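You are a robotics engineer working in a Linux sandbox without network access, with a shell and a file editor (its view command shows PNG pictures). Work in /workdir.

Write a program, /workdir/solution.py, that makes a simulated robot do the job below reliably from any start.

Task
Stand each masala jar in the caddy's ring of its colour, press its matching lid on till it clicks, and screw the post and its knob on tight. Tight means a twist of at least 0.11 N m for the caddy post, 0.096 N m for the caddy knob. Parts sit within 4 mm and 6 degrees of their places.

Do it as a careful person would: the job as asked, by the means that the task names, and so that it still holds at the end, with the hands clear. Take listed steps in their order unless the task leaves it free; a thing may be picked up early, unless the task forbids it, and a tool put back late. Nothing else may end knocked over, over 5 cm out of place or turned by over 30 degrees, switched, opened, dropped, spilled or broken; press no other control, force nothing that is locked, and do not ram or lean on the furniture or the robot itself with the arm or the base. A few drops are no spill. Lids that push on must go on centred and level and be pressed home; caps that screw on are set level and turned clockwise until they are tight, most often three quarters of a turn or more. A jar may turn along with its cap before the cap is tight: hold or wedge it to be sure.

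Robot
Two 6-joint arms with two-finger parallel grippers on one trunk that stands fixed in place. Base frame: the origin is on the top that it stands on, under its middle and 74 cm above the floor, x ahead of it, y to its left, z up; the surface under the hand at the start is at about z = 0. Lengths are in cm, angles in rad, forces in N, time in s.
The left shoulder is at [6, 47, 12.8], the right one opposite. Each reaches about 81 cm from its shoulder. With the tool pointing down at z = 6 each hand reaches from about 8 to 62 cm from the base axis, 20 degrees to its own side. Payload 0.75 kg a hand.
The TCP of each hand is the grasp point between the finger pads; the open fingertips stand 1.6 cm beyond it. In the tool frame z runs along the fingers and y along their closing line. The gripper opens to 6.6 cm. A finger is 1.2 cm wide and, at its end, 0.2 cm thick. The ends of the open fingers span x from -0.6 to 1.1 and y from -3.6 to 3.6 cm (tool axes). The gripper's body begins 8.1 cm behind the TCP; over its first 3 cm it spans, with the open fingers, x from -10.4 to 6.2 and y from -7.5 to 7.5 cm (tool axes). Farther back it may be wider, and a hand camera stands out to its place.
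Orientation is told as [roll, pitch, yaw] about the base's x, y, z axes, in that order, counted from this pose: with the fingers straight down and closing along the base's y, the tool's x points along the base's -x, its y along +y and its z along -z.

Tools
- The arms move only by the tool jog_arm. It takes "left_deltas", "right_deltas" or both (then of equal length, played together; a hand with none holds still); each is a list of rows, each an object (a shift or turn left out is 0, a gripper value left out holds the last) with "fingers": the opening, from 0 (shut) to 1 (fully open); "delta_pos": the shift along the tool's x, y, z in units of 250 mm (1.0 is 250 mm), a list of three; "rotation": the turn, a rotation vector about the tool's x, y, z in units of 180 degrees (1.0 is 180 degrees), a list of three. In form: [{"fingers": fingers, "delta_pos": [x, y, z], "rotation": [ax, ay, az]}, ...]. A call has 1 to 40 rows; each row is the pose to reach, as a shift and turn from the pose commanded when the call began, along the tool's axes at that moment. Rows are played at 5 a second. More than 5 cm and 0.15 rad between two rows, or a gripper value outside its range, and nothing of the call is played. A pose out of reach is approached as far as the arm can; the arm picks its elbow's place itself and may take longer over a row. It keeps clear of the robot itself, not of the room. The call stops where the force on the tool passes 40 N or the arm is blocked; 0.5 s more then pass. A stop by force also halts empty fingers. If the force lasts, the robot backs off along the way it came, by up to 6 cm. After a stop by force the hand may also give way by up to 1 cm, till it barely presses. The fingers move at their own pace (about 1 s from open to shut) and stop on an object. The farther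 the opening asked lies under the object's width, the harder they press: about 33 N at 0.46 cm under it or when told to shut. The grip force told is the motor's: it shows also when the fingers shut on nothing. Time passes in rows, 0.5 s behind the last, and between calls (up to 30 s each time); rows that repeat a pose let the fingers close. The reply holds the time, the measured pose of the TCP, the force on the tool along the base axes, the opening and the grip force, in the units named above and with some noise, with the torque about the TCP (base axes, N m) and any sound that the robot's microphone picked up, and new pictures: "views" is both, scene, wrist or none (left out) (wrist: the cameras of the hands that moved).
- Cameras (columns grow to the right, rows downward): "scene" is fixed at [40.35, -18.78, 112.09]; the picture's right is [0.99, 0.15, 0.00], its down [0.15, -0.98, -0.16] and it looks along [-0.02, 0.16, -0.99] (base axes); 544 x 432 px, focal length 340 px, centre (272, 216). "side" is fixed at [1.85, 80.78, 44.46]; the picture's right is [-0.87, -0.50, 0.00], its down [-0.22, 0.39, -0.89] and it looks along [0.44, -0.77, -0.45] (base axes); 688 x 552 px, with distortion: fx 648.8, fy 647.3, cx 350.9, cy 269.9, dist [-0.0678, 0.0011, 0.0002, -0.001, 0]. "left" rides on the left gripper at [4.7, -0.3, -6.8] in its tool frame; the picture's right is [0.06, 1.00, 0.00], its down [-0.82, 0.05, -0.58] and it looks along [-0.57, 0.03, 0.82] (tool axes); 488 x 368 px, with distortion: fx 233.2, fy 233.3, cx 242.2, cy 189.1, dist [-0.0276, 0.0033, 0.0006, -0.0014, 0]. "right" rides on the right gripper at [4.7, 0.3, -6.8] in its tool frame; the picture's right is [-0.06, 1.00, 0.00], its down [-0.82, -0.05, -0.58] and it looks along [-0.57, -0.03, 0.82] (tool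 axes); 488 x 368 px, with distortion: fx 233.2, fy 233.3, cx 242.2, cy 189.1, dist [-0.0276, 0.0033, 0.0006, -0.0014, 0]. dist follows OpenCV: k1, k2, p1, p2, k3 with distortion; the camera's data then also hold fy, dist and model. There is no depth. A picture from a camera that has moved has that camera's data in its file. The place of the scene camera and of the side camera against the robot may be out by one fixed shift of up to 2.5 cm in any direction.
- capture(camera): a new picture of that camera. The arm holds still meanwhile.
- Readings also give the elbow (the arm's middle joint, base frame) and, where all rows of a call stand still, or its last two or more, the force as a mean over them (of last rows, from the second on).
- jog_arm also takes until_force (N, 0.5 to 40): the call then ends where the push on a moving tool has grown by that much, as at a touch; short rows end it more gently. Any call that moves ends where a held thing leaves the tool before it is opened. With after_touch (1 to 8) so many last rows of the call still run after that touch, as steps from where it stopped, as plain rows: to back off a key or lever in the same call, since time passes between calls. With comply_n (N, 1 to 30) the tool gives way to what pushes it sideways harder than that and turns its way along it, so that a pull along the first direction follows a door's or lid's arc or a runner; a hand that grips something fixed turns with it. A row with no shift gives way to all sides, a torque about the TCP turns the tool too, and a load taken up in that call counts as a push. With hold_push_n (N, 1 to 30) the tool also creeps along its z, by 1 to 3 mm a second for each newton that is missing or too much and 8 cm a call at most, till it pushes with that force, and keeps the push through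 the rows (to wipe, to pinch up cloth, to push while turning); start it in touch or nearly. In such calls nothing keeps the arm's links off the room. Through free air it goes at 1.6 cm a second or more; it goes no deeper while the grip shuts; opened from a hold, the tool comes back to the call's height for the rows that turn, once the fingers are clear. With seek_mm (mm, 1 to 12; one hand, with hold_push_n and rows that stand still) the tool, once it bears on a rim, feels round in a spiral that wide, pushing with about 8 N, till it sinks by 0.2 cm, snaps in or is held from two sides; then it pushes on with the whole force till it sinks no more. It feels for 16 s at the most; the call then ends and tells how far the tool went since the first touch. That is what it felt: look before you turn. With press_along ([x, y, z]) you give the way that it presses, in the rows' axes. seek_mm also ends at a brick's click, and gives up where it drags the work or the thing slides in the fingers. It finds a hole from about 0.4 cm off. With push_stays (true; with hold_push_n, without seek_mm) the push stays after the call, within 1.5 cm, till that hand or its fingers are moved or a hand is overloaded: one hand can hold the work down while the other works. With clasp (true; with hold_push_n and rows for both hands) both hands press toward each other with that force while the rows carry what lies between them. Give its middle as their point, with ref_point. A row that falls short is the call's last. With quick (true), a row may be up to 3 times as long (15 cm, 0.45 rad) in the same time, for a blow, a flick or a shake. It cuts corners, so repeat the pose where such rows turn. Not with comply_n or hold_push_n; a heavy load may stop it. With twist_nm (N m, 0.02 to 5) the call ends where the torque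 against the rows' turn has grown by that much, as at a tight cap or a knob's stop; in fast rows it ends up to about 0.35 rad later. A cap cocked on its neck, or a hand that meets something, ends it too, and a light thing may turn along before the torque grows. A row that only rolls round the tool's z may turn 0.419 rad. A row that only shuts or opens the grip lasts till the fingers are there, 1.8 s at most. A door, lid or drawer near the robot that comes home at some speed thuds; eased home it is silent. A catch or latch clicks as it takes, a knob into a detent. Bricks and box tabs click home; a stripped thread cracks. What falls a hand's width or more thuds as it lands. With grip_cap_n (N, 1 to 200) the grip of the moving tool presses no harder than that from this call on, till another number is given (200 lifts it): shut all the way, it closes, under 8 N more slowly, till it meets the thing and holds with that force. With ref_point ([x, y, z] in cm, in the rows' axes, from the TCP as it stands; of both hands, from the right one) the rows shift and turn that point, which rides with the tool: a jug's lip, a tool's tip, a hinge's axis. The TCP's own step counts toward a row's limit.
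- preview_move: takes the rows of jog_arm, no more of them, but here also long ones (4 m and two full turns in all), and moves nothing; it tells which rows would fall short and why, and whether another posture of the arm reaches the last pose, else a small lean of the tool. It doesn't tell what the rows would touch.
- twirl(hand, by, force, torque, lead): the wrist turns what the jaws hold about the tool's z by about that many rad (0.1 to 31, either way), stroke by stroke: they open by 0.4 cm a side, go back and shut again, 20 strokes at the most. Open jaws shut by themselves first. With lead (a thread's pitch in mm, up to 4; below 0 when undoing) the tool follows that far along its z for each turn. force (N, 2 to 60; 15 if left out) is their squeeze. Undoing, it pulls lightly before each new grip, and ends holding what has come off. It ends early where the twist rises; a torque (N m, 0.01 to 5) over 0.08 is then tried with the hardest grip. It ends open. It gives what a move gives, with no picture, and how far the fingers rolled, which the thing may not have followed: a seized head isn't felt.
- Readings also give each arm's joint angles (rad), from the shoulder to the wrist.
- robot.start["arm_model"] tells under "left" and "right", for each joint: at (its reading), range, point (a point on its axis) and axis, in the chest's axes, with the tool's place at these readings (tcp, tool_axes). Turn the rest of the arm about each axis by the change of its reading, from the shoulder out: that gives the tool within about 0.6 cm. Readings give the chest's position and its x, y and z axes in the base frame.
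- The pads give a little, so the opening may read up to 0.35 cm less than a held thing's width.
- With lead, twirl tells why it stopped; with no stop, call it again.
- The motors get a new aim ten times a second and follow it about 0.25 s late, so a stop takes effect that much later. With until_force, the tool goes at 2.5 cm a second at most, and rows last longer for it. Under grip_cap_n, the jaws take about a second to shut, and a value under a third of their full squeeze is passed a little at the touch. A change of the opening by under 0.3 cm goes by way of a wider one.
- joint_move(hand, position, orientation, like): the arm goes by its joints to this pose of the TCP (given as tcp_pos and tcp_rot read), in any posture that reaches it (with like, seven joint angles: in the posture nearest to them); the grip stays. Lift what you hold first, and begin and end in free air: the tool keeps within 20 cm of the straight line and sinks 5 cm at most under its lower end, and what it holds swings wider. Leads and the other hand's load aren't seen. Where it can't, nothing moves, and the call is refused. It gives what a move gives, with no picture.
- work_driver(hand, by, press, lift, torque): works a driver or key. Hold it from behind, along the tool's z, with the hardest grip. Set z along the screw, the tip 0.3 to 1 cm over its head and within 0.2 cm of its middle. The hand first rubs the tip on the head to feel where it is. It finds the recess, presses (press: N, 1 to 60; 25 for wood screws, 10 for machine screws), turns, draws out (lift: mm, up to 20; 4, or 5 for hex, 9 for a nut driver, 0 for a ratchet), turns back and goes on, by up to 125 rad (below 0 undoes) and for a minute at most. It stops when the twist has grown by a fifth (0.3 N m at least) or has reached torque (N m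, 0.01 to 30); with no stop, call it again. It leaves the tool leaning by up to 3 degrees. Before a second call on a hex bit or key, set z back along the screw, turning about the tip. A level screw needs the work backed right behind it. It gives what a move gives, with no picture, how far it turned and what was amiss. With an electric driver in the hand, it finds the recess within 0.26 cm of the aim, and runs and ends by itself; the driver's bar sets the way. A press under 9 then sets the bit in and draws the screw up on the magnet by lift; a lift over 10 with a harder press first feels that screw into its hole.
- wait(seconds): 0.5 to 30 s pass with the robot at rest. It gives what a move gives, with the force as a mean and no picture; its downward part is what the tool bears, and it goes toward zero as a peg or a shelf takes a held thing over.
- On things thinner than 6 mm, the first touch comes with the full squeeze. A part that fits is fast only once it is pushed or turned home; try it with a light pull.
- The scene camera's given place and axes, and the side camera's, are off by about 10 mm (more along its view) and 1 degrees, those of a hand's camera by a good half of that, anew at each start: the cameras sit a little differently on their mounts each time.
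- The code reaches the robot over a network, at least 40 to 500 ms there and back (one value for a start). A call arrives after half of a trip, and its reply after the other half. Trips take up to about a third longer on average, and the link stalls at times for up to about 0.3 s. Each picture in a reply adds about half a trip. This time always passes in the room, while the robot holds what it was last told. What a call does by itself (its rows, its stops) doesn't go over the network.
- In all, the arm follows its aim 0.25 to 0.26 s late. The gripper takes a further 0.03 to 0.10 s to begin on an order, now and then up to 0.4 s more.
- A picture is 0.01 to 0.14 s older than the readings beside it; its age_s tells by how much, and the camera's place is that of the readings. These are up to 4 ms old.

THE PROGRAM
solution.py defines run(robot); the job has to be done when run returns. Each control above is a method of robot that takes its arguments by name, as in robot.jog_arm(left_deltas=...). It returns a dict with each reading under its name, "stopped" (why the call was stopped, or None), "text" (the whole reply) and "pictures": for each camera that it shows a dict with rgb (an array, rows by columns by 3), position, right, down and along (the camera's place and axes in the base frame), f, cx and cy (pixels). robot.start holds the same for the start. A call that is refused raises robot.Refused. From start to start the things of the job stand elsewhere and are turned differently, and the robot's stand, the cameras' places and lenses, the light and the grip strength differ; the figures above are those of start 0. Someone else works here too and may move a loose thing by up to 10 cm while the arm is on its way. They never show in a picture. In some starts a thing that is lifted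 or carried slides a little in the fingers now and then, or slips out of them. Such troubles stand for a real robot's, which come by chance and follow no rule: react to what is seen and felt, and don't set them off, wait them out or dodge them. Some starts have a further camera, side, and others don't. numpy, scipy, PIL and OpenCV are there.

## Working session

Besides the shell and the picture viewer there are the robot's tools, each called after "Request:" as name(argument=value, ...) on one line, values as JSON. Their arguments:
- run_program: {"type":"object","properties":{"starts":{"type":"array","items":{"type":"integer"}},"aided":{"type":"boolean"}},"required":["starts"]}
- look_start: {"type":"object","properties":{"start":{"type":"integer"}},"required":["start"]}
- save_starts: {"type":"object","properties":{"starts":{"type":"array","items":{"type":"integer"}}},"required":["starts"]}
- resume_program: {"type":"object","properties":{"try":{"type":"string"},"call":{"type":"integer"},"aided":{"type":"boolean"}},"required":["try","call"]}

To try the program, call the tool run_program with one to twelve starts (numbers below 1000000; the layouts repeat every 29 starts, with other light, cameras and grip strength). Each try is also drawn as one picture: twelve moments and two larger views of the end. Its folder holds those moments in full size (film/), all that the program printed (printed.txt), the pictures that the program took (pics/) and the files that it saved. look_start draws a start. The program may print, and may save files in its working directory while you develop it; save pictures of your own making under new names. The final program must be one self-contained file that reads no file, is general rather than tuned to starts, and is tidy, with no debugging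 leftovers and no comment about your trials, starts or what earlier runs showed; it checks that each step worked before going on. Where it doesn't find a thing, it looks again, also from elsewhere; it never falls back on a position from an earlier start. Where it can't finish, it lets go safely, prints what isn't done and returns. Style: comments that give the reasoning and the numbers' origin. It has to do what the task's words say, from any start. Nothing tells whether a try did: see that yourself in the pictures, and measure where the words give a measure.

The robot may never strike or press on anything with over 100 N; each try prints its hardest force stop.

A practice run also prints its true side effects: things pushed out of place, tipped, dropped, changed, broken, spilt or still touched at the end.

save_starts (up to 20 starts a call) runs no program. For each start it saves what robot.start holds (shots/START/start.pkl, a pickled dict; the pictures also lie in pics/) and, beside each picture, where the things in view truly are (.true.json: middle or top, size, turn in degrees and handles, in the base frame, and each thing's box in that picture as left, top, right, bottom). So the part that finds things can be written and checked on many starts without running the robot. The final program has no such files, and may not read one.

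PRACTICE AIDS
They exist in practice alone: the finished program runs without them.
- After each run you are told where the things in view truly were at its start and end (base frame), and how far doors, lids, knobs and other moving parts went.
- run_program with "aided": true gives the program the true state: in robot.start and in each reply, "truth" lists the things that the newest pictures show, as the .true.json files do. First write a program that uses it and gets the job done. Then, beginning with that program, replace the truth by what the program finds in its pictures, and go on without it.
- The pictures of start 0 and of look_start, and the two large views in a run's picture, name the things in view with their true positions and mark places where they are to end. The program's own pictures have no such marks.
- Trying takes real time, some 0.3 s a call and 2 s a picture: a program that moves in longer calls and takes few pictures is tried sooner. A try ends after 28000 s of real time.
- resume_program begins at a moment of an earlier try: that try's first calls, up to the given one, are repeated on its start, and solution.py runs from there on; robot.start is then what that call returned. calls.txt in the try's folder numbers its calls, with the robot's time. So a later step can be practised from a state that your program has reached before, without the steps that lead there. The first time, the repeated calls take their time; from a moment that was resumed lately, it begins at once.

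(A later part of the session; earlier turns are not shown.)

```bash
cd /workdir; cat src/g_job.py
```

```text
# ---------------------------------------------------------------- looking for things

# Poses from which an arm's camera covers its half of the table: bearing from the shoulder (toward
# the middle), distance, height, turn and lean of the tool.  The elbow stays clear of the walls.
OVERVIEW = [(1.2, 38, 30, -1.2, -0.4), (0.2, 43, 30, -1.6, -0.4), (0.3, 29, 30, -2, -0.4), (0.2, 47, 26, 0, 0),
            (0, 38, 30, 1.2, -0.4), (-0.2, 28, 30, 2, -0.4), (0.8, 33, 30, 1.6, -0.4)]

RISES = (0, 2, 4, 6, 9, 13)   # what a way may begin or end with, to get over things

# For each shape: the height of its seat above what it is mounted on (caddy, jar, caddy, post),
# how far above the seat it first touches, the height of its foot when carried over the caddy,
# and the shape that takes it.
SEATS = {JAR: (1.2, 1.6, 9.8, RING), LID: (5.9, 0.5, 12.2, JAR),
         POST: (1.94, 1.15, 14.3, HUB), KNOB: (10.4, 1.0, 16.0, POST)}


class Job:
    def __init__(self, robot):
        self.robot, self.bench = robot, None
        self.arms = [Arm(robot, side) for side in SHOULDER]

    def get_ready(self):
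        """Find the caddy, calibrate each arm on it and find the parts."""
        _, place, axes = max((search_caddy(View(self.robot.start["pictures"][camera]), np.array([36, 0, 0]), 21)
                              for camera in ("left", "right", "scene")), key=lambda found: found[0])
        self.arms[1].swing(*self.parking(self.arms[1]))
        finds = []
        for arm in self.arms:
            arm.calibrate(place, axes)
            place, axes = arm.caddy
            self.bench = self.bench or Bench(place)
            finds += self.overview(arm)
            arm.swing(*self.parking(arm))
            arm.parked = True
        self.allot(finds, self.bench.parts)

    def overview(self, arm, nudge=0.0):
        """What stands on this arm's half of the table: score, shape, place and colour misses."""
        inward, views = -np.sign(arm.shoulder[1]), []
        for direction, distance, height, twist, lean in OVERVIEW:
            yaw = inward * (direction + 0.2 * nudge)
            pose = arm.within_reach(arm.shoulder * [1, 1, 0] + (distance + 5 * nudge) * heading(yaw) + height * UP,
                                    tool_axes(yaw + inward * twist, lean))
            views.append(arm.swing(*pose, look=True) if views else self.travel(arm, *pose, fingers=OPEN, look=True))
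        sides = sorted([8 * inward, self.bench.middle[1] - 63 * inward])
        return [(score, shape, place, colour_misses(views, arm.white, shape, place))
                for score, shape, place in scan(views, list(SEATS), (3, sides[0]), (70, sides[1]))
                if score > 0.45 and self.bench.is_table(place)]

    def allot(self, finds, parts):
        """Share out the finds among the parts by shape and colour, each find once."""
        finds = [find for find in finds
                 if not any(other[0] > find[0] and apart(other[2], find[2]) < 3 for other in finds)]
        costs = np.zeros((len(parts), len(finds) + len(parts)))   # a part may also stay unfound
        for i, part in enumerate(parts):
            for j, (score, shape, _, misses) in enumerate(finds):
                miss = misses[COLOURS.index(part.colour)] if part.colour else 0
                fits = shape is part.shape and (not part.colour or miss < misses.min() + 0.25)
                costs[i, j] = 0.5 * miss - score if fits else 1
        for i, j in zip(*linear_sum_assignment(costs)):
            if j < len(finds):
                parts[i].place, parts[i].axes = finds[j][2], LEVEL

    def search(self, part):
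        """Look over the whole table for a part, if need be a second time from other poses."""
        last = self.bench.middle if part.place is None else part.place
        part.place = None
        for nudge in (0, 1):
            for arm in sorted(self.arms, key=lambda arm: apart(arm.shoulder, last)):
                self.use(arm)
                self.allot(self.overview(arm, nudge), [p for p in self.bench.parts if p.seat is None])
                if part.place is not None:
                    return
        raise Trouble(f"the {part.name} is not to be seen on the table")

    def spot(self, arm, part, view):
        """Measure a loose part in a close view, wherever it stands within 13 cm of its last place."""
        others = [p.place for p in self.bench.parts if p is not part and p.place is not None]
        for score, _, place in scan([view], [part.shape], part.place - 13, part.place + 13)[:6]:
            if score < 0.35 or any(apart(place, other) < 2.5 for other in others):
                continue
            fit = fit_outline([view], part.shape.outline, place, LEVEL, [0.5, 0.5, 0.3, 0, 0, 0], (6, 5, 4, 3, 2, 2))
            misses = colour_misses([view], arm.white, part.shape, fit.place)
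            if fit.support > 0.5 and (not part.colour or misses[COLOURS.index(part.colour)] < misses.min() + 0.2):
                part.place, part.axes = fit.place, LEVEL
                return True
        return False

    def mounted(self, arm):
        """Shape, place and axes of the caddy's pieces and all that stands in it, as this arm measures them."""
        place, axes = arm.caddy
        pieces = [(PLATE, np.zeros(3)), (HUB, PLATE.height * UP)] + [(RING, ring + PLATE.height * UP) for ring in RINGS]
        pieces += [(part.shape, part.seat) for part in self.bench.parts if part.seat is not None]
        return [(shape, place + axes @ seat, axes) for shape, seat in pieces]

    @staticmethod
    def hiding(things):
        """A test of which points some things hide from an eye."""
        def hidden(eye, points):
            covered = np.zeros(len(points), bool)
            for shape, place, axes in things:
                covered |= shape.blocks(axes.T @ (eye - place), (points - place) @ axes, 0.1)
            return covered
        return hidden

    def measure_caddy(self, arm, view, slack, in_front=()):
        """Fit the caddy with all that is mounted in it to a view, and keep its pose if it fits."""
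        place, axes = arm.caddy
        things, outline = self.mounted(arm), []
        for own in things:
            points, tangents = own[0].outline(axes.T @ (view.eye - own[1]), 0.4)
            points = own[1] + points @ axes.T
            shown = ~self.hiding([thing for thing in [*things[1:], *in_front] if thing is not own])(view.eye, points)
            outline.append(np.hstack([(points[shown] - place) @ axes, tangents[shown]]))
        outline = np.hsplit(np.vstack(outline), 2)
        fit = fit_outline([view], lambda eye: outline, place, axes, [slack, slack, slack / 2, 0, 0, slack / 15],
                          (12, 10, 8, 6, 4, 3, 2, 2))
        if fit.support > 0.48 and fit.count > 30:
            arm.caddy = fit.place, fit.axes
        return fit

    def measure_load(self, arm, view, first=False):
        """See how the part sits in the fingers now.  It may have slid or swung between the pads,
        but it stays midway between them and square to them."""
        shape = arm.load.shape
        if abs(arm.opening - shape.width) > 0.5:
            raise Trouble(f"the {arm.load.name} is not in the fingers, which read {arm.opening} cm")
        own, hidden = arm.own_view(), self.hiding(self.mounted(arm)[1:])
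        pinch = shape.pinch * UP   # the fit runs in the tool frame, about the pinched point

        def outline(eye):
            points, tangents = shape.outline(eye + pinch)
            return points - pinch, tangents

        def fit(slid, swung, slack, windows):
            return fit_outline([own], outline, arm.foot + arm.load_axes @ pinch - slid * view.tool[2],
                               about_y(swung) @ arm.load_axes, [slack, 0.02, slack, 0.01, slack / 3, 0], windows,
                               lambda eye, points: hidden(view.eye, view.tcp + points @ view.tool.T))

        best = fit(0, 0, 0.01, (2, 2))
        needed = best.support + (0 if first else 0.1)   # a pose that was measured is not given up lightly
        slides = sorted(np.arange(-1, shape.height - shape.pinch + 0.3, 0.5), key=abs)
        for swung, slid in itertools.product((0, -0.15, 0.15), slides):
            if best.support < 0.75 or first and swung == slid == 0:
                moved = fit(slid, swung, 0.3, (12, 10, 8, 6, 5, 4, 3, 2, 2))
                if moved.support > max(needed, best.support):
                    best = moved
        if best.support < 0.4:
            raise Trouble(f"the {arm.load.name} does not show in the fingers as it should")
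        arm.foot, arm.load_axes = best.place - best.axes @ pinch, best.axes
        return shape, view.tcp + view.tool @ arm.foot, view.tool @ arm.load_axes

    # ------------------------------------------------------------ moving

    @staticmethod
    def parking(arm):
        return arm.shoulder * [1, 1, 0] + [30, 0, 23], tool_axes(0)

    def use(self, arm):
        """Get the other arm out of this one's way (both, for None)."""
        for other in self.arms:
            if other is not arm and not other.parked:
                self.travel(other, *self.parking(other))
            other.parked = other is not arm

    def roomy(self, arm, tcp, axes):
        """The pose nearest to this one that is within reach and has 2 cm of room."""
        poses = [arm.within_reach(tcp + shift, axes)
                 for shift in np.mgrid[-9:10:3, -9:10:3, 0:7:3].reshape(3, -1).T]
        room = self.bench.arm_room(arm, poses, OPEN, None)
        return poses[np.argmax(np.minimum(room, 2) - [0.05 * np.linalg.norm(pose[0] - tcp) for pose in poses])]

    def travel(self, arm, tcp, axes, **options):
        """Go up, across and down, by the least detour that leaves 2 cm of room."""
        ends = [arm.to_true(*arm.aim), (tcp, axes)]

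        def raised(end, by):
            return arm.within_reach(end[0] + by * UP, end[1]) if by else end

        best = (np.inf,)
        for detour in sorted(itertools.product(RISES, RISES, (0, 6, 12)), key=sum):
            if best[0] <= 0.03 * sum(detour):
                break
            first, last = map(raised, ends, detour)
            route = [first, *arm.arc(first, last, detour[2])]
            # 2.5 cm of doubt cover the gaps between rows and the places known only roughly.
            room = self.bench.arm_room(arm, route, OPEN, arm.load, 2.5, arm.load_points()).min()
            best = min(best, (max(2 - room, 0) + 0.03 * sum(detour), detour, route), key=lambda choice: choice[0])
        _, detour, route = best
        up, down = ([raised(end, by / 2)] if by > 5 else [] for end, by in zip(ends, detour))
        # The arm follows late and cuts corners, so it stays a row longer in each.
        return arm.move(*up, route[0], *route, route[-1], *down, (tcp, axes), **options)

    @staticmethod
    def upright(arm, axes):
        """The tool axes nearest to these in which the held part stands upright."""
        return turn(np.cross(axes @ arm.load_axes[:, 2], UP)) @ axes

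    # ------------------------------------------------------------ picking up and putting down

    def seat_of(self, part):
        """Where the part's foot belongs, in the caddy's frame."""
        if part.shape is JAR:
            below = RINGS[COLOURS.index(part.colour)]
        elif part.shape is POST:
            below = np.zeros(3)
        else:
            below = self.bench.part(JAR if part.shape is LID else POST, part.colour).seat
        return below + SEATS[part.shape][0] * UP

    def goal_of(self, arm, part):
        return arm.caddy[0] + arm.caddy[1] @ self.seat_of(part)

    def seat_grips(self, arm, part):
        _, entry, carried, _ = SEATS[part.shape]
        goal = self.goal_of(arm, part)
        if part.shape in (JAR, LID):
            return grips(self.bench, arm, part, goal, carried - 1.5 - goal[2])
        costs, yaws = grips(self.bench, arm, part, goal, entry + 0.5)
        return costs + 40 * np.abs(LEANS), yaws   # a leaning wrist is bad at screwing

    def plan(self, part):
        """The arm, lean and two yaws for the part's next trip, and the waiting spot if it has to
        change hands or grip on the way.  A part keeps its lean from one end of a trip to the other."""
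        spot = self.bench.free_spot(part)
        picks, seats, waits = ([find(arm) for arm in self.arms] for find in (
            lambda arm: grips(self.bench, arm, part, part.place, 6), lambda arm: self.seat_grips(arm, part),
            lambda arm: grips(self.bench, arm, part, spot, 6)))
        second_trip = 2 + min((wait[0] + seat[0]).min() for wait, seat in zip(waits, seats))
        plans = []
        for arm, pick, seat, wait in zip(self.arms, picks, seats, waits):
            for end, extra, place in [(seat, 0, None), (wait, second_trip, spot)]:
                costs = pick[0] + end[0] + extra
                k = costs.argmin()
                plans.append((costs[k], arm, LEANS[k], pick[1][k], end[1][k], place))
        best = min(plans, key=lambda plan: plan[0])
        if best[0] > 30:
            raise Trouble(f"no hand can get at the {part.name} and its seat")
        return best[1:]

    def pick(self, arm, part, axes):
        """Grip a part.  Returns False if it stands elsewhere than planned for."""
        shape, planned = part.shape, part.place
        over = shape.height - shape.pinch + 1.4   # lifts the fingertips 1 cm above the part
        tcp, _ = look_pose(shape, part.place, axes)
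        view = self.travel(arm, *arm.within_reach(tcp, axes), fingers=OPEN, look=True)
        if not self.spot(arm, part, view):
            view = self.travel(arm, *self.roomy(arm, tcp + 10 * UP - 4 * axes[:, 2], axes), look=True)
            if not self.spot(arm, part, view):
                self.search(part)
            return False
        if apart(part.place, planned) > 3:
            return False
        point = pinch_point(shape)
        arm.move(arm.within_reach(*grip_pose(shape, part.place + (over + 1.5) * UP, axes)), fingers=gape(shape))
        view = arm.steer(point, part.place + (shape.pinch + over) * UP, axes, look=True)
        fit = fit_outline([view], shape.outline, part.place, LEVEL, [0.2, 0.2, 0.1, 0, 0, 0], (8, 6, 4, 3, 2, 2))
        if fit.support < 0.4:
            return False
        part.place = fit.place
        goal = part.place + shape.pinch * UP
        arm.centre(point, goal, axes, 0.3)
        arm.steer(point, goal + 0.6 * UP, axes)
        arm.steer(point, goal, axes)
        if arm.at(point)[2] > goal[2] + 0.2:
            arm.steer(point, goal, axes)
        arm.centre(point, goal, axes, 0.15, 2)
        self.grip(arm, part)
        return True

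    @staticmethod
    def grip(arm, part):
        arm.move(fingers=0)
        if abs(arm.opening - part.shape.width) > 0.4:
            raise Trouble(f"the fingers shut to {arm.opening} cm, which is not the {part.name}'s width")
        tcp, axes = arm.pose
        arm.clicked = False
        arm.load, arm.foot, arm.load_axes = part, axes.T @ (part.place - tcp) * [1, 0, 1], axes.T

    def let_go(self, arm):
        """Open, draw the fingers clear of the part and look at it."""
        part, shape = arm.load, arm.load.shape
        part.place, part.axes = arm.at(arm.foot), LEVEL
        arm.move(fingers=gape(shape))
        arm.load = None
        tcp, axes = arm.pose[0], arm.to_true(*arm.aim)[1]
        clear = tcp + (shape.height - shape.pinch + 2.5) * UP
        return arm.move(arm.within_reach(clear, axes), arm.within_reach(clear - 4 * axes[:, 2], axes), look=True)

    def put_down(self, arm, spot, axes):
        """Stand the held part on the table."""
        part = arm.load
        self.measure_load(arm, self.travel(arm, spot + 3 * UP - axes @ arm.foot, axes, look=True), first=True)
        axes = self.upright(arm, axes)
        for gap in (1.0, 0.2, -0.15):
            arm.steer(arm.foot, arm.at(arm.foot) * [1, 1, 0] + gap * UP, axes)
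        self.spot(arm, part, self.let_go(arm))

    # ------------------------------------------------------------ mounting

    def base_of(self, arm, part):
        """The mounted thing that takes the part, and all the others that may hide it."""
        shape, things = SEATS[part.shape][3], self.mounted(arm)[1:]
        base = min((thing for thing in things if thing[0] is shape), key=lambda t: apart(t[1], self.goal_of(arm, part)))
        return base, [thing for thing in things if thing is not base]

    def vantage(self, arm, axes, attempt):
        """Where to stop with the load so that the camera sees most of what takes it, and from close by."""
        (shape, place, _), others = self.base_of(arm, arm.load)
        over = place * [1, 1, 0] + SEATS[arm.load.shape][2] * UP - axes @ arm.foot
        poses = [arm.within_reach(over + shift, axes) for shift in np.mgrid[-8:9:2, -8:9:2, 0:1].reshape(3, -1).T]
        rooms = self.bench.arm_room(arm, poses, arm.opening, arm.load, 0, arm.load_points())
        own, scores = arm.own_view(), []
        for (tcp, _), room in zip(poses, rooms):
            eye = tcp + axes @ arm.mount[0]
            points = shape.outline(eye - place, 0.5)[0]
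            points = place + points[points[:, 2] > 0.7 * min(shape.height, 9) - 1.5]   # its upper part counts
            load = arm.load.shape, tcp + axes @ arm.foot, axes @ arm.load_axes
            shown = (sample(own.clear, own.project((points - tcp) @ axes)) > 0.5) & ~self.hiding([load, *others])(eye, points)
            scores.append(shown.mean() - 0.02 * apart(tcp, over) - 0.02 * apart(eye, place) - max(1.5 - room, 0))
        for _ in range(attempt):   # a new attempt looks from elsewhere
            taken = poses[np.argmax(scores)][0]
            scores = [score - 0.3 * (apart(tcp, taken) < 5) for score, (tcp, _) in zip(scores, poses)]
        return poses[np.argmax(scores)]

    def bring_over(self, arm, axes, attempt=0):
        """Carry the held part to just above its seat; returns the seat's place and the tool's axes."""
        part = arm.load
        _, entry, carried, _ = SEATS[part.shape]
        view = self.travel(arm, *self.vantage(arm, axes, attempt), look=True)
        load = self.measure_load(arm, view, first=True)
        if self.measure_caddy(arm, view, 0.4, [load]).support < 0.48:
            raise Trouble("the caddy is not where it was")
        # Jars have 2 mm of play in their rings, so what takes the part is measured by itself.
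        (shape, place, _), others = self.base_of(arm, part)
        fit = fit_outline([view], shape.outline, place, LEVEL, [0.2, 0.2, 0.03, 0, 0, 0],
                          (8, 6, 4, 3, 2, 2), self.hiding([*others, load]))
        goal = self.goal_of(arm, part) + (fit.place - place) * [1, 1, 0] * (fit.support > 0.45)
        axes = self.upright(arm, axes)
        arm.move(*(arm.within_reach(goal * [1, 1, 0] + height * UP - axes @ arm.foot, axes)
                   for height in np.linspace(carried, goal[2] + entry + 2, 4)[[0, 0, 1, 2, 3]]))
        for _ in range(3):   # once more if the part has slid on the way down
            foot = arm.foot
            self.measure_load(arm, arm.steer(foot, goal + (entry + 1.1) * UP, axes, look=True))
            axes = self.upright(arm, axes)
            if np.linalg.norm(arm.foot - foot) < 0.3:
                break
        arm.steer(arm.foot, goal + (entry + 0.4) * UP, axes)
        arm.centre(arm.foot, goal, axes, 0.06 if part.shape in (POST, KNOB) else 0.1)
        return goal, axes

    def stand_jar(self, arm, goal, axes):
        for gap in (0.8, 0.05, 0.05):
            if arm.at(arm.foot)[2] > goal[2] + gap + 0.25:
                arm.steer(arm.foot, goal + gap * UP, axes)
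        if arm.at(arm.foot)[2] > goal[2] + 0.6:
            raise Trouble(f"the {arm.load.name} rests on its ring's rim")

    def press_lid(self, arm, goal, axes):
        """Press in steps of about 4 N till the click is heard."""
        arm.steer(arm.foot, goal + 0.15 * UP, axes)
        for _ in range(6):
            if not arm.clicked:
                arm.steer(arm.foot, np.r_[goal[:2], arm.at(arm.foot)[2] - 0.5], axes)
        if not arm.clicked:
            raise Trouble(f"the {arm.load.name} did not click")

    def find_thread(self, arm, goal, axes):
        """Lower the part onto its stud.  The hole is found within 1 mm only; a part that rests on
        the stud's tip slides in when it is turned to and fro under a light push."""
        entry = SEATS[arm.load.shape][1]
        arm.steer(arm.foot, goal + (entry - 0.1) * UP, axes)
        arm.steer(arm.foot, goal + (entry - 0.75) * UP, axes)
        for k in range(14):
            if arm.at(arm.foot)[2] < goal[2] + entry - 0.45:
                # It may just have slid in the fingers, and would fall over when they open.
                _, foot, _ = self.measure_load(arm, arm.move(look=True))
                if foot[2] < goal[2] + entry - 0.45 and apart(foot, goal) < 0.4:
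                    return axes
                break
            axes = about_z(-arm.roll(arm.foot, axes, 0.5 if k % 2 else -0.5, 0.1 * (k < 3))) @ axes
            arm.centre(arm.foot, goal + 0.05 * np.sqrt(k) * heading(2.4 * k), axes, 0.03, 1)
        raise Trouble(f"the {arm.load.name} did not find its stud")

    @staticmethod
    def turn_room(arm, axes, sense):
        """How far the hand can roll about the held part, clockwise (1) or back (-1)."""
        foot, angle = arm.at(arm.foot), 0.0
        while angle < 5:
            turned = about_z(-sense * (angle + 0.1)) @ axes
            pose = foot - turned @ arm.foot, turned
            if arm.stretch(*pose) > 0.2 or sense * inverse(arm.side, *pose)[5] > 2.5:
                break
            angle += 0.1
        return angle

    def regrip(self, arm, axes):
        """Open, roll back, see where the part stands and grip it again."""
        part, shape, point = arm.load, arm.load.shape, pinch_point(arm.load.shape)
        part.place = arm.at(arm.foot)
        arm.move(fingers=gape(shape))
        axes = about_z(-arm.roll(point, axes, -self.turn_room(arm, axes, -1))) @ axes
        view = arm.steer(point, part.place + shape.pinch * UP, axes, look=True)
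        fit = fit_outline([view], shape.outline, part.place, LEVEL, [0.2, 0.2, 0.05, 0, 0, 0], (12, 10, 8, 6, 4, 3, 2, 2))
        if fit.support > 0.4:
            part.place = fit.place
        arm.centre(point, part.place, axes, 0.08, 3)
        self.grip(arm, part)
        return axes

    def screw(self, arm, axes):
        """Turn the part home, stroke by stroke, then creep on till it is tight."""
        turned = 0
        while turned < 45:
            if self.turn_room(arm, axes, 1) < 0.8:
                axes = self.regrip(arm, axes)
            room = self.turn_room(arm, axes, 1)
            angle = arm.roll(arm.foot, axes, room, room / (2 * np.pi) * 0.1, twist_nm=0.1)
            axes, turned = about_z(-angle) @ axes, turned + angle
            print(round(turned, 2), angle < room, round(arm.twist, 3), arm.at(arm.foot), arm.reply[arm.side + "_force"])
            if angle < room or arm.twist > 0.1:
                if self.turn_room(arm, axes, 1) < 0.8:
                    axes = self.regrip(arm, axes)
                twists = []
                for _ in range(8):
                    axes = about_z(-arm.roll(arm.foot, axes, 0.1)) @ axes
                    twists.append(arm.twist)
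                    if twists[-1] > 0.19:
                        break
                print(np.round(twists, 3))
                if max(twists) > 0.16:
                    return
        raise Trouble(f"the {arm.load.name} turns without getting tight")

    def check_seat(self, arm, part, view):
        """Measure the part against the caddy, and count it as mounted if it sits as the task asks."""
        self.measure_caddy(arm, view, 0.3, [(part.shape, part.place, LEVEL)])
        others = [thing for thing in self.mounted(arm) if thing[0] is RING or apart(thing[1], part.place) > 3]
        fit = fit_outline([view], part.shape.outline, part.place, LEVEL, [0.2, 0.2, 0.2, 0.05, 0.05, 0],
                          (8, 6, 5, 4, 3, 2, 2), self.hiding(others))
        part.place, part.axes = fit.place, fit.axes
        seat = arm.caddy[1].T @ (fit.place - arm.caddy[0])
        miss = seat - self.seat_of(part)
        if fit.support < 0.4 or np.linalg.norm(miss) > 0.4 or tilt(fit.axes) > np.radians(5):
            raise Trouble(f"the {part.name} sits {np.linalg.norm(miss):.1f} cm and "
                          f"{np.degrees(tilt(fit.axes)):.0f} degrees off")
        part.seat = seat - miss[2] * UP   # its height is better known from what it rests on

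    def trip(self, part):
        """Take a part to its seat, or to where the next trip can take it from."""
        if part.place is None:
            self.search(part)
        arm, lean, pick_yaw, end_yaw, spot = self.plan(part)
        self.use(arm)
        if not self.pick(arm, part, tool_axes(pick_yaw, lean)):
            return
        if spot is not None:
            return self.put_down(arm, spot, tool_axes(end_yaw, lean))
        goal, axes = self.bring_over(arm, tool_axes(end_yaw, lean))
        if part.shape is JAR:
            self.stand_jar(arm, goal, axes)
        elif part.shape is LID:
            self.press_lid(arm, goal, axes)
        else:
            self.screw(arm, self.find_thread(arm, goal, axes))
        self.check_seat(arm, part, self.let_go(arm))

    def order(self):
        """Jars, lids, post, knob.  The rings that are hardest to reach come first, while a
        leaning hand still has room."""
        place, axes = self.arms[0].caddy
        colours = sorted(COLOURS, key=lambda colour: -min(
            apart(place + axes @ RINGS[COLOURS.index(colour)], shoulder) for shoulder in SHOULDER.values()))
        return ([self.bench.part(shape, colour) for shape in (JAR, LID) for colour in colours]
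                + [self.bench.part(POST), self.bench.part(KNOB)])
```

```bash
cd /workdir; cat dev/watch.py dev/harness.py dev/show.sh dev/ed.py
```

```text
"""Development wrappers: log calls, fits and steps, draw overlays, write checkpoints."""
from harness import *
import sol, traceback
from sol import *
from dv import draw
STATE={}
def log(*a): print(*a,file=STATE['f'],flush=True)
def truth_of(part,p):
    T=[t for t in STATE['rec'].truth or [] if t['name'].endswith(part.shape.name)]
    if not T: return ''
    t=min(T,key=lambda t:apart(np.array(t['centre']),p)); return 'true %s tilt %s'%(t['centre'],t['tilt'])
def install(rec):
    STATE['rec']=rec; STATE['f']=open('detail.txt','w')
    if STATE.get('done'): return
    STATE['done']=True
    fo=sol.fit_outline
    def fit(views,outline,place,axes,slack,*a,**k):
        f=fo(views,outline,place,axes,slack,*a,**k); who=sys._getframe(1).f_code.co_name
        if who not in('match_rings','match_fingers'):
            n=STATE['rec'].n; log('  [%d] fit %s: d %s turn %s sup %.2f n %d sd %s'%(n,who,f.place-place,np.degrees(turn_vector(f.axes@np.array(axes).T)),f.support,f.count,(10*f.spread[:3])))
            v=views[0]; P=f.place+outline(f.axes.T@(v.eye-f.place))[0]@f.axes.T
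            key=(n,id(v.rgb)); im=STATE['im'] if STATE.get('key')==key else None
            im=draw(v,P,2,(0,255,255) if who!='measure_caddy' else (255,255,0),im); STATE['key'],STATE['im']=key,im
            os.makedirs('ov',exist_ok=True); cv2.imwrite('ov/%03d.jpg'%n,im)
        return f
    sol.fit_outline=fit
    st=sol.Arm.steer
    def steer(self,point,goal,axes,**k):
        r=st(self,point,goal,axes,**k); m=self.at(point)-goal
        if m[2]<-50: m[2]+=99
        u=heading(bearing(goal-self.shoulder)); h=[l for l in self.reply['text'].split('\n') if 'heard' in l]
        log('  [%d] steer r %.2f t %.2f z %.2f ang %.3f F %s'%(STATE['rec'].n,m@u,m@np.cross(UP,u),m[2],np.linalg.norm(turn_vector(axes@self.pose[1].T)),self.reply[self.side+'_force']),*h)
        return r
    sol.Arm.steer=steer
    def wrapm(name):
        f=getattr(sol.Job,name)
        def g(self,*a,**k):
            rec=STATE['rec']; rec.tag=name
            log('[%d t=%s] %s'%(rec.n,max(x.reply['t'] for x in self.arms),name),*[getattr(x,'name',getattr(x,'side','')) for x in a])
            if name=='trip': pickle.dump(self,open('state_%d.pkl'%rec.n,'wb'))
            try: r=f(self,*a,**k)
            except Trouble as e:
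                log('  TROUBLE in',name,e); raise
            if name=='plan': log('  plan',r[0].side,'lean %.2f yaws %.2f %.2f'%r[1:4],'from',a[0].place,'wait',r[4])
            if name=='pick' and r: log('  width',a[0].opening,'grip',a[0].reply[a[0].side+'_grip_force'])
            if name=='check_seat': log('  seat off',a[1].seat-self.seat_of(a[1]),'tilt %.1f'%np.degrees(tilt(a[1].axes)),truth_of(a[1],a[1].place))
            return r
        setattr(sol.Job,name,g)
    bo=sol.Job.bring_over
    def bring(self,arm,*a,**k):
        r=bo(self,arm,*a,**k); T=STATE['rec'].truth or []; sh=arm.load.shape
        c=[t for t in T if 'caddy' in t['name']]
        if sh is LID and c:
            g=np.array(c[0]['centre'])+(r[0]-arm.caddy[0]); lid=min([t for t in T if t['name'].endswith('lid')] or c,key=lambda t:apart(np.array(t['centre']),g)); jar=min([t for t in T if t['name'].endswith('jar')] or c,key=lambda t:apart(np.array(t['centre']),g))
            e=[x for x in STATE['seen'] if x[0]==arm.side][-1]
            log('  true lid-jar',np.array(lid['centre'])-jar['centre'],'thought',e[1]-r[0],'tilt',lid['tilt'])
        return r
    sol.Job.bring_over=bring
    ml=sol.Job.measure_load; STATE['seen']=[]
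    def mload(self,arm,*a,**k):
        r=ml(self,arm,*a,**k); STATE['seen'].append((arm.side,r[1])); return r
    sol.Job.measure_load=mload
    for n in ('trip','plan','pick','put_down','bring_over','stand_jar','press_lid','find_thread','screw','check_seat','search','recover','find_caddy'):
        if hasattr(sol.Job,n): wrapm(n)
sol.Shape.__reduce__=lambda s:(shape_named,(s.name,))
def shape_named(n): return getattr(sol,n.upper())
def resume(robot,run,n):
    rec,job=restore(robot,run,n); job.robot=rec
    for a in job.arms: a.robot=rec; a.clicked=False; a.picture=getattr(a,"picture",None)
    install(rec); return rec,job
import sys,os,pickle,time,copy
sys.path.insert(0,'/workdir/dev')
import numpy as np, sol
np.set_printoptions(precision=2,suppress=True,linewidth=200)
class Rec:
    """robot proxy: counts and logs the calls"""
    def __init__(s,robot,n=0):
        s._r=robot; s.start=robot.start; s.Refused=robot.Refused; s.n=n; s.tag=''; s.f=open('log.pkl','wb'); s.tx=open('replies.txt','w'); s.dump('start',{},robot.start); s.truth=robot.start.get('truth')
    def dump(s,name,kw,r):
        e=dict(r); e.update(call=name,kw=kw,tag=s.tag,n=s.n); pickle.dump(e,s.f); s.f.flush()
        k={a:(len(b) if a.endswith('deltas') else b) for a,b in kw.items()}
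        h='left' if 'left_deltas' in kw or kw.get('hand')=='left' else 'right'
        extra=[l for l in r['text'].split('\n') if not l.startswith(('left_','right_','chest','t:','left joints','right joints'))] if name!='start' else []
        s.tx.write('%d t=%s %s %s %s | %s %s F%s T%s w%s g%s | %s\n'%(s.n,r.get('t'),s.tag,name,k,r.get(h+'_tcp_pos'),r.get(h+'_tcp_rot'),r.get(h+'_force'),r.get(h+'_ft_torque'),r.get(h+'_width'),r.get(h+'_grip_force'),' / '.join(extra))); s.tx.flush()
    def __getattr__(s,name):
        if name.startswith('__'): raise AttributeError(name)
        f=getattr(s._r,name)
        def call(**kw):
            s.n+=1; r=f(**kw); s.dump(name,kw,r); s.truth=r.get('truth') or s.truth; return r
        return call
    def __reduce__(s): return (str,('robot',))
def checkpoint(rec,state,name=''):
    pickle.dump(state,open('state_%d.pkl'%rec.n,'wb')); print('checkpoint',rec.n,name,flush=True)
def restore(robot,run,n):
    return Rec(robot,n),pickle.load(open('/workdir/runs/%s/state_%d.pkl'%(run,n),'rb'))
def load(run):
    f=open('/workdir/runs/%s/log.pkl'%run,'rb'); out=[]
    while True:
        try: out.append(pickle.load(f))
        except Exception: return out
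#!/bin/bash
cut -c1-170 /workdir/runs/$1/detail.txt | grep -v -E "fit (spot|pick)|\] pick |trip|t=.*plan|width" | sed 's/turn \[[^]]*\]//; s/sd \[.*//' | awk '/bring_over/{on=1} /plan /{on=0;print} on||/TROUBLE/'
def sub(f,a,b):
    s=open(f).read(); assert s.count(a)==1,(f,a[:60],s.count(a)); open(f,'w').write(s.replace(a,b))
def between(f,a,b,new):
    s=open(f).read(); assert s.count(a)==1,(f,a[:60],s.count(a)); i=s.index(a); j=s.index(b,i); open(f,'w').write(s[:i]+new+s[j:])
import glob
A,B,C,D,E,F,G=sorted(glob.glob('/workdir/src/[a-z]_*.py'))[:7]
```

Request:
resume_program(try="021_start8", call=318, aided=true)

```text
start 8: the program crashed; ended at 607 s after 13 calls; force stops 0; side effects: sc post is still touched; picture: runs/022_start8/film.png
truly, at the start (base frame, cm): spice caddy middle [37.1, 3.5, 1.5], turned -92.0 degrees; masala jar middle [37.1, -17.5, 3.6], turned -90.0 degrees; masala jar middle [46.9, 24.5, 3.6], turned -50.0 degrees; masala jar middle [13.6, 28.4, 3.2], turned 63.0 degrees; masala jar middle [48.8, -27.3, 3.6], turned 123.0 degrees; masala jar middle [42.7, 54.1, 3.2], turned 113.0 degrees; masala jar middle [56.5, -41.4, 3.2], turned 58.0 degrees; masala jar middle [37.3, 43.3, 3.6], turned 172.0 degrees; masala jar middle [46.9, -17.5, 3.6], turned -170.0 degrees; masala jar lid middle [27.2, 29.4, 1.9], turned -31.0 degrees; masala jar lid middle [7.2, -29.2, 1.5], turned 118.0 degrees; masala jar lid middle [27.3, -36.5, 1.9], turned -90.0 degrees; masala jar lid middle [32.4, 52.5, 1.5], turned 7.0 degrees; masala jar lid middle [37.0, -36.3, 1.9], turned -134.0 degrees; masala jar lid middle [27.3, 43.5, 1.9], turned -90.0 degrees; masala jar lid middle [27.9, -20.4, 1.9], turned 1.0 degrees
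truly, at the end (base frame, cm): spice caddy middle [37.1, 3.5, 1.5], turned -92.0 degrees; masala jar middle [46.3, 3.1, 4.4], turned -82.0 degrees; masala jar middle [43.4, -3.2, 4.4], turned -110.0 degrees; masala jar middle [36.8, -5.6, 4.4], turned 113.0 degrees; masala jar middle [30.5, -2.8, 4.4], turned -129.0 degrees; masala jar middle [28.0, 3.8, 4.4], turned 43.0 degrees; masala jar middle [30.9, 10.0, 4.4], turned 109.0 degrees; masala jar middle [37.5, 12.6, 4.4], turned 131.0 degrees; masala jar middle [43.7, 9.7, 4.4], turned -92.0 degrees; masala jar lid middle [46.3, 3.1, 8.7], turned -41.0 degrees; masala jar lid middle [43.4, -3.2, 8.6], turned -155.0 degrees; masala jar lid middle [36.8, -5.6, 8.6], turned -59.0 degrees; masala jar lid middle [30.5, -2.7, 8.7], turned -67.0 degrees; masala jar lid middle [27.9, 3.8, 8.6], turned -81.0 degrees; masala jar lid middle [30.9, 10.0, 8.6], turned -136.0 degrees; masala jar lid middle [37.5, 12.6, 8.7], turned 113.0 degrees
blue jar True 318
yellow jar True 318
red jar True 318
purple jar True 318
orange jar True 318
green jar True 318
white jar True 318
pink jar True 318
blue lid True 318
yellow lid True 318
red lid True 318
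purple lid True 318
orange lid True 318
green lid True 318
white lid True 318
pink lid True 318
Traceback (most recent call last):
  File "solution.py", line 7, in run
    if part.seat is None: job.trip(part)
                          ~~~~~~~~^^^^^^
  File "/workdir/dev/watch.py", line 41, in g
    try: r=f(self,*a,**k)
           ~^^^^^^^^^^^^^
  File "/workdir/dev/sol.py", line 1337, in trip
    self.screw(arm, self.find_thread(arm, goal, axes))
                    ~~~~~~~~~~~~~~~~^^^^^^^^^^^^^^^^^
  File "/workdir/dev/watch.py", line 41, in g
    try: r=f(self,*a,**k)
           ~^^^^^^^^^^^^^
  File "/workdir/dev/sol.py", line 1255, in find_thread
    raise Trouble(f"the {arm.load.name} did not find its stud")
sol.Trouble: the post did not find its stud
```

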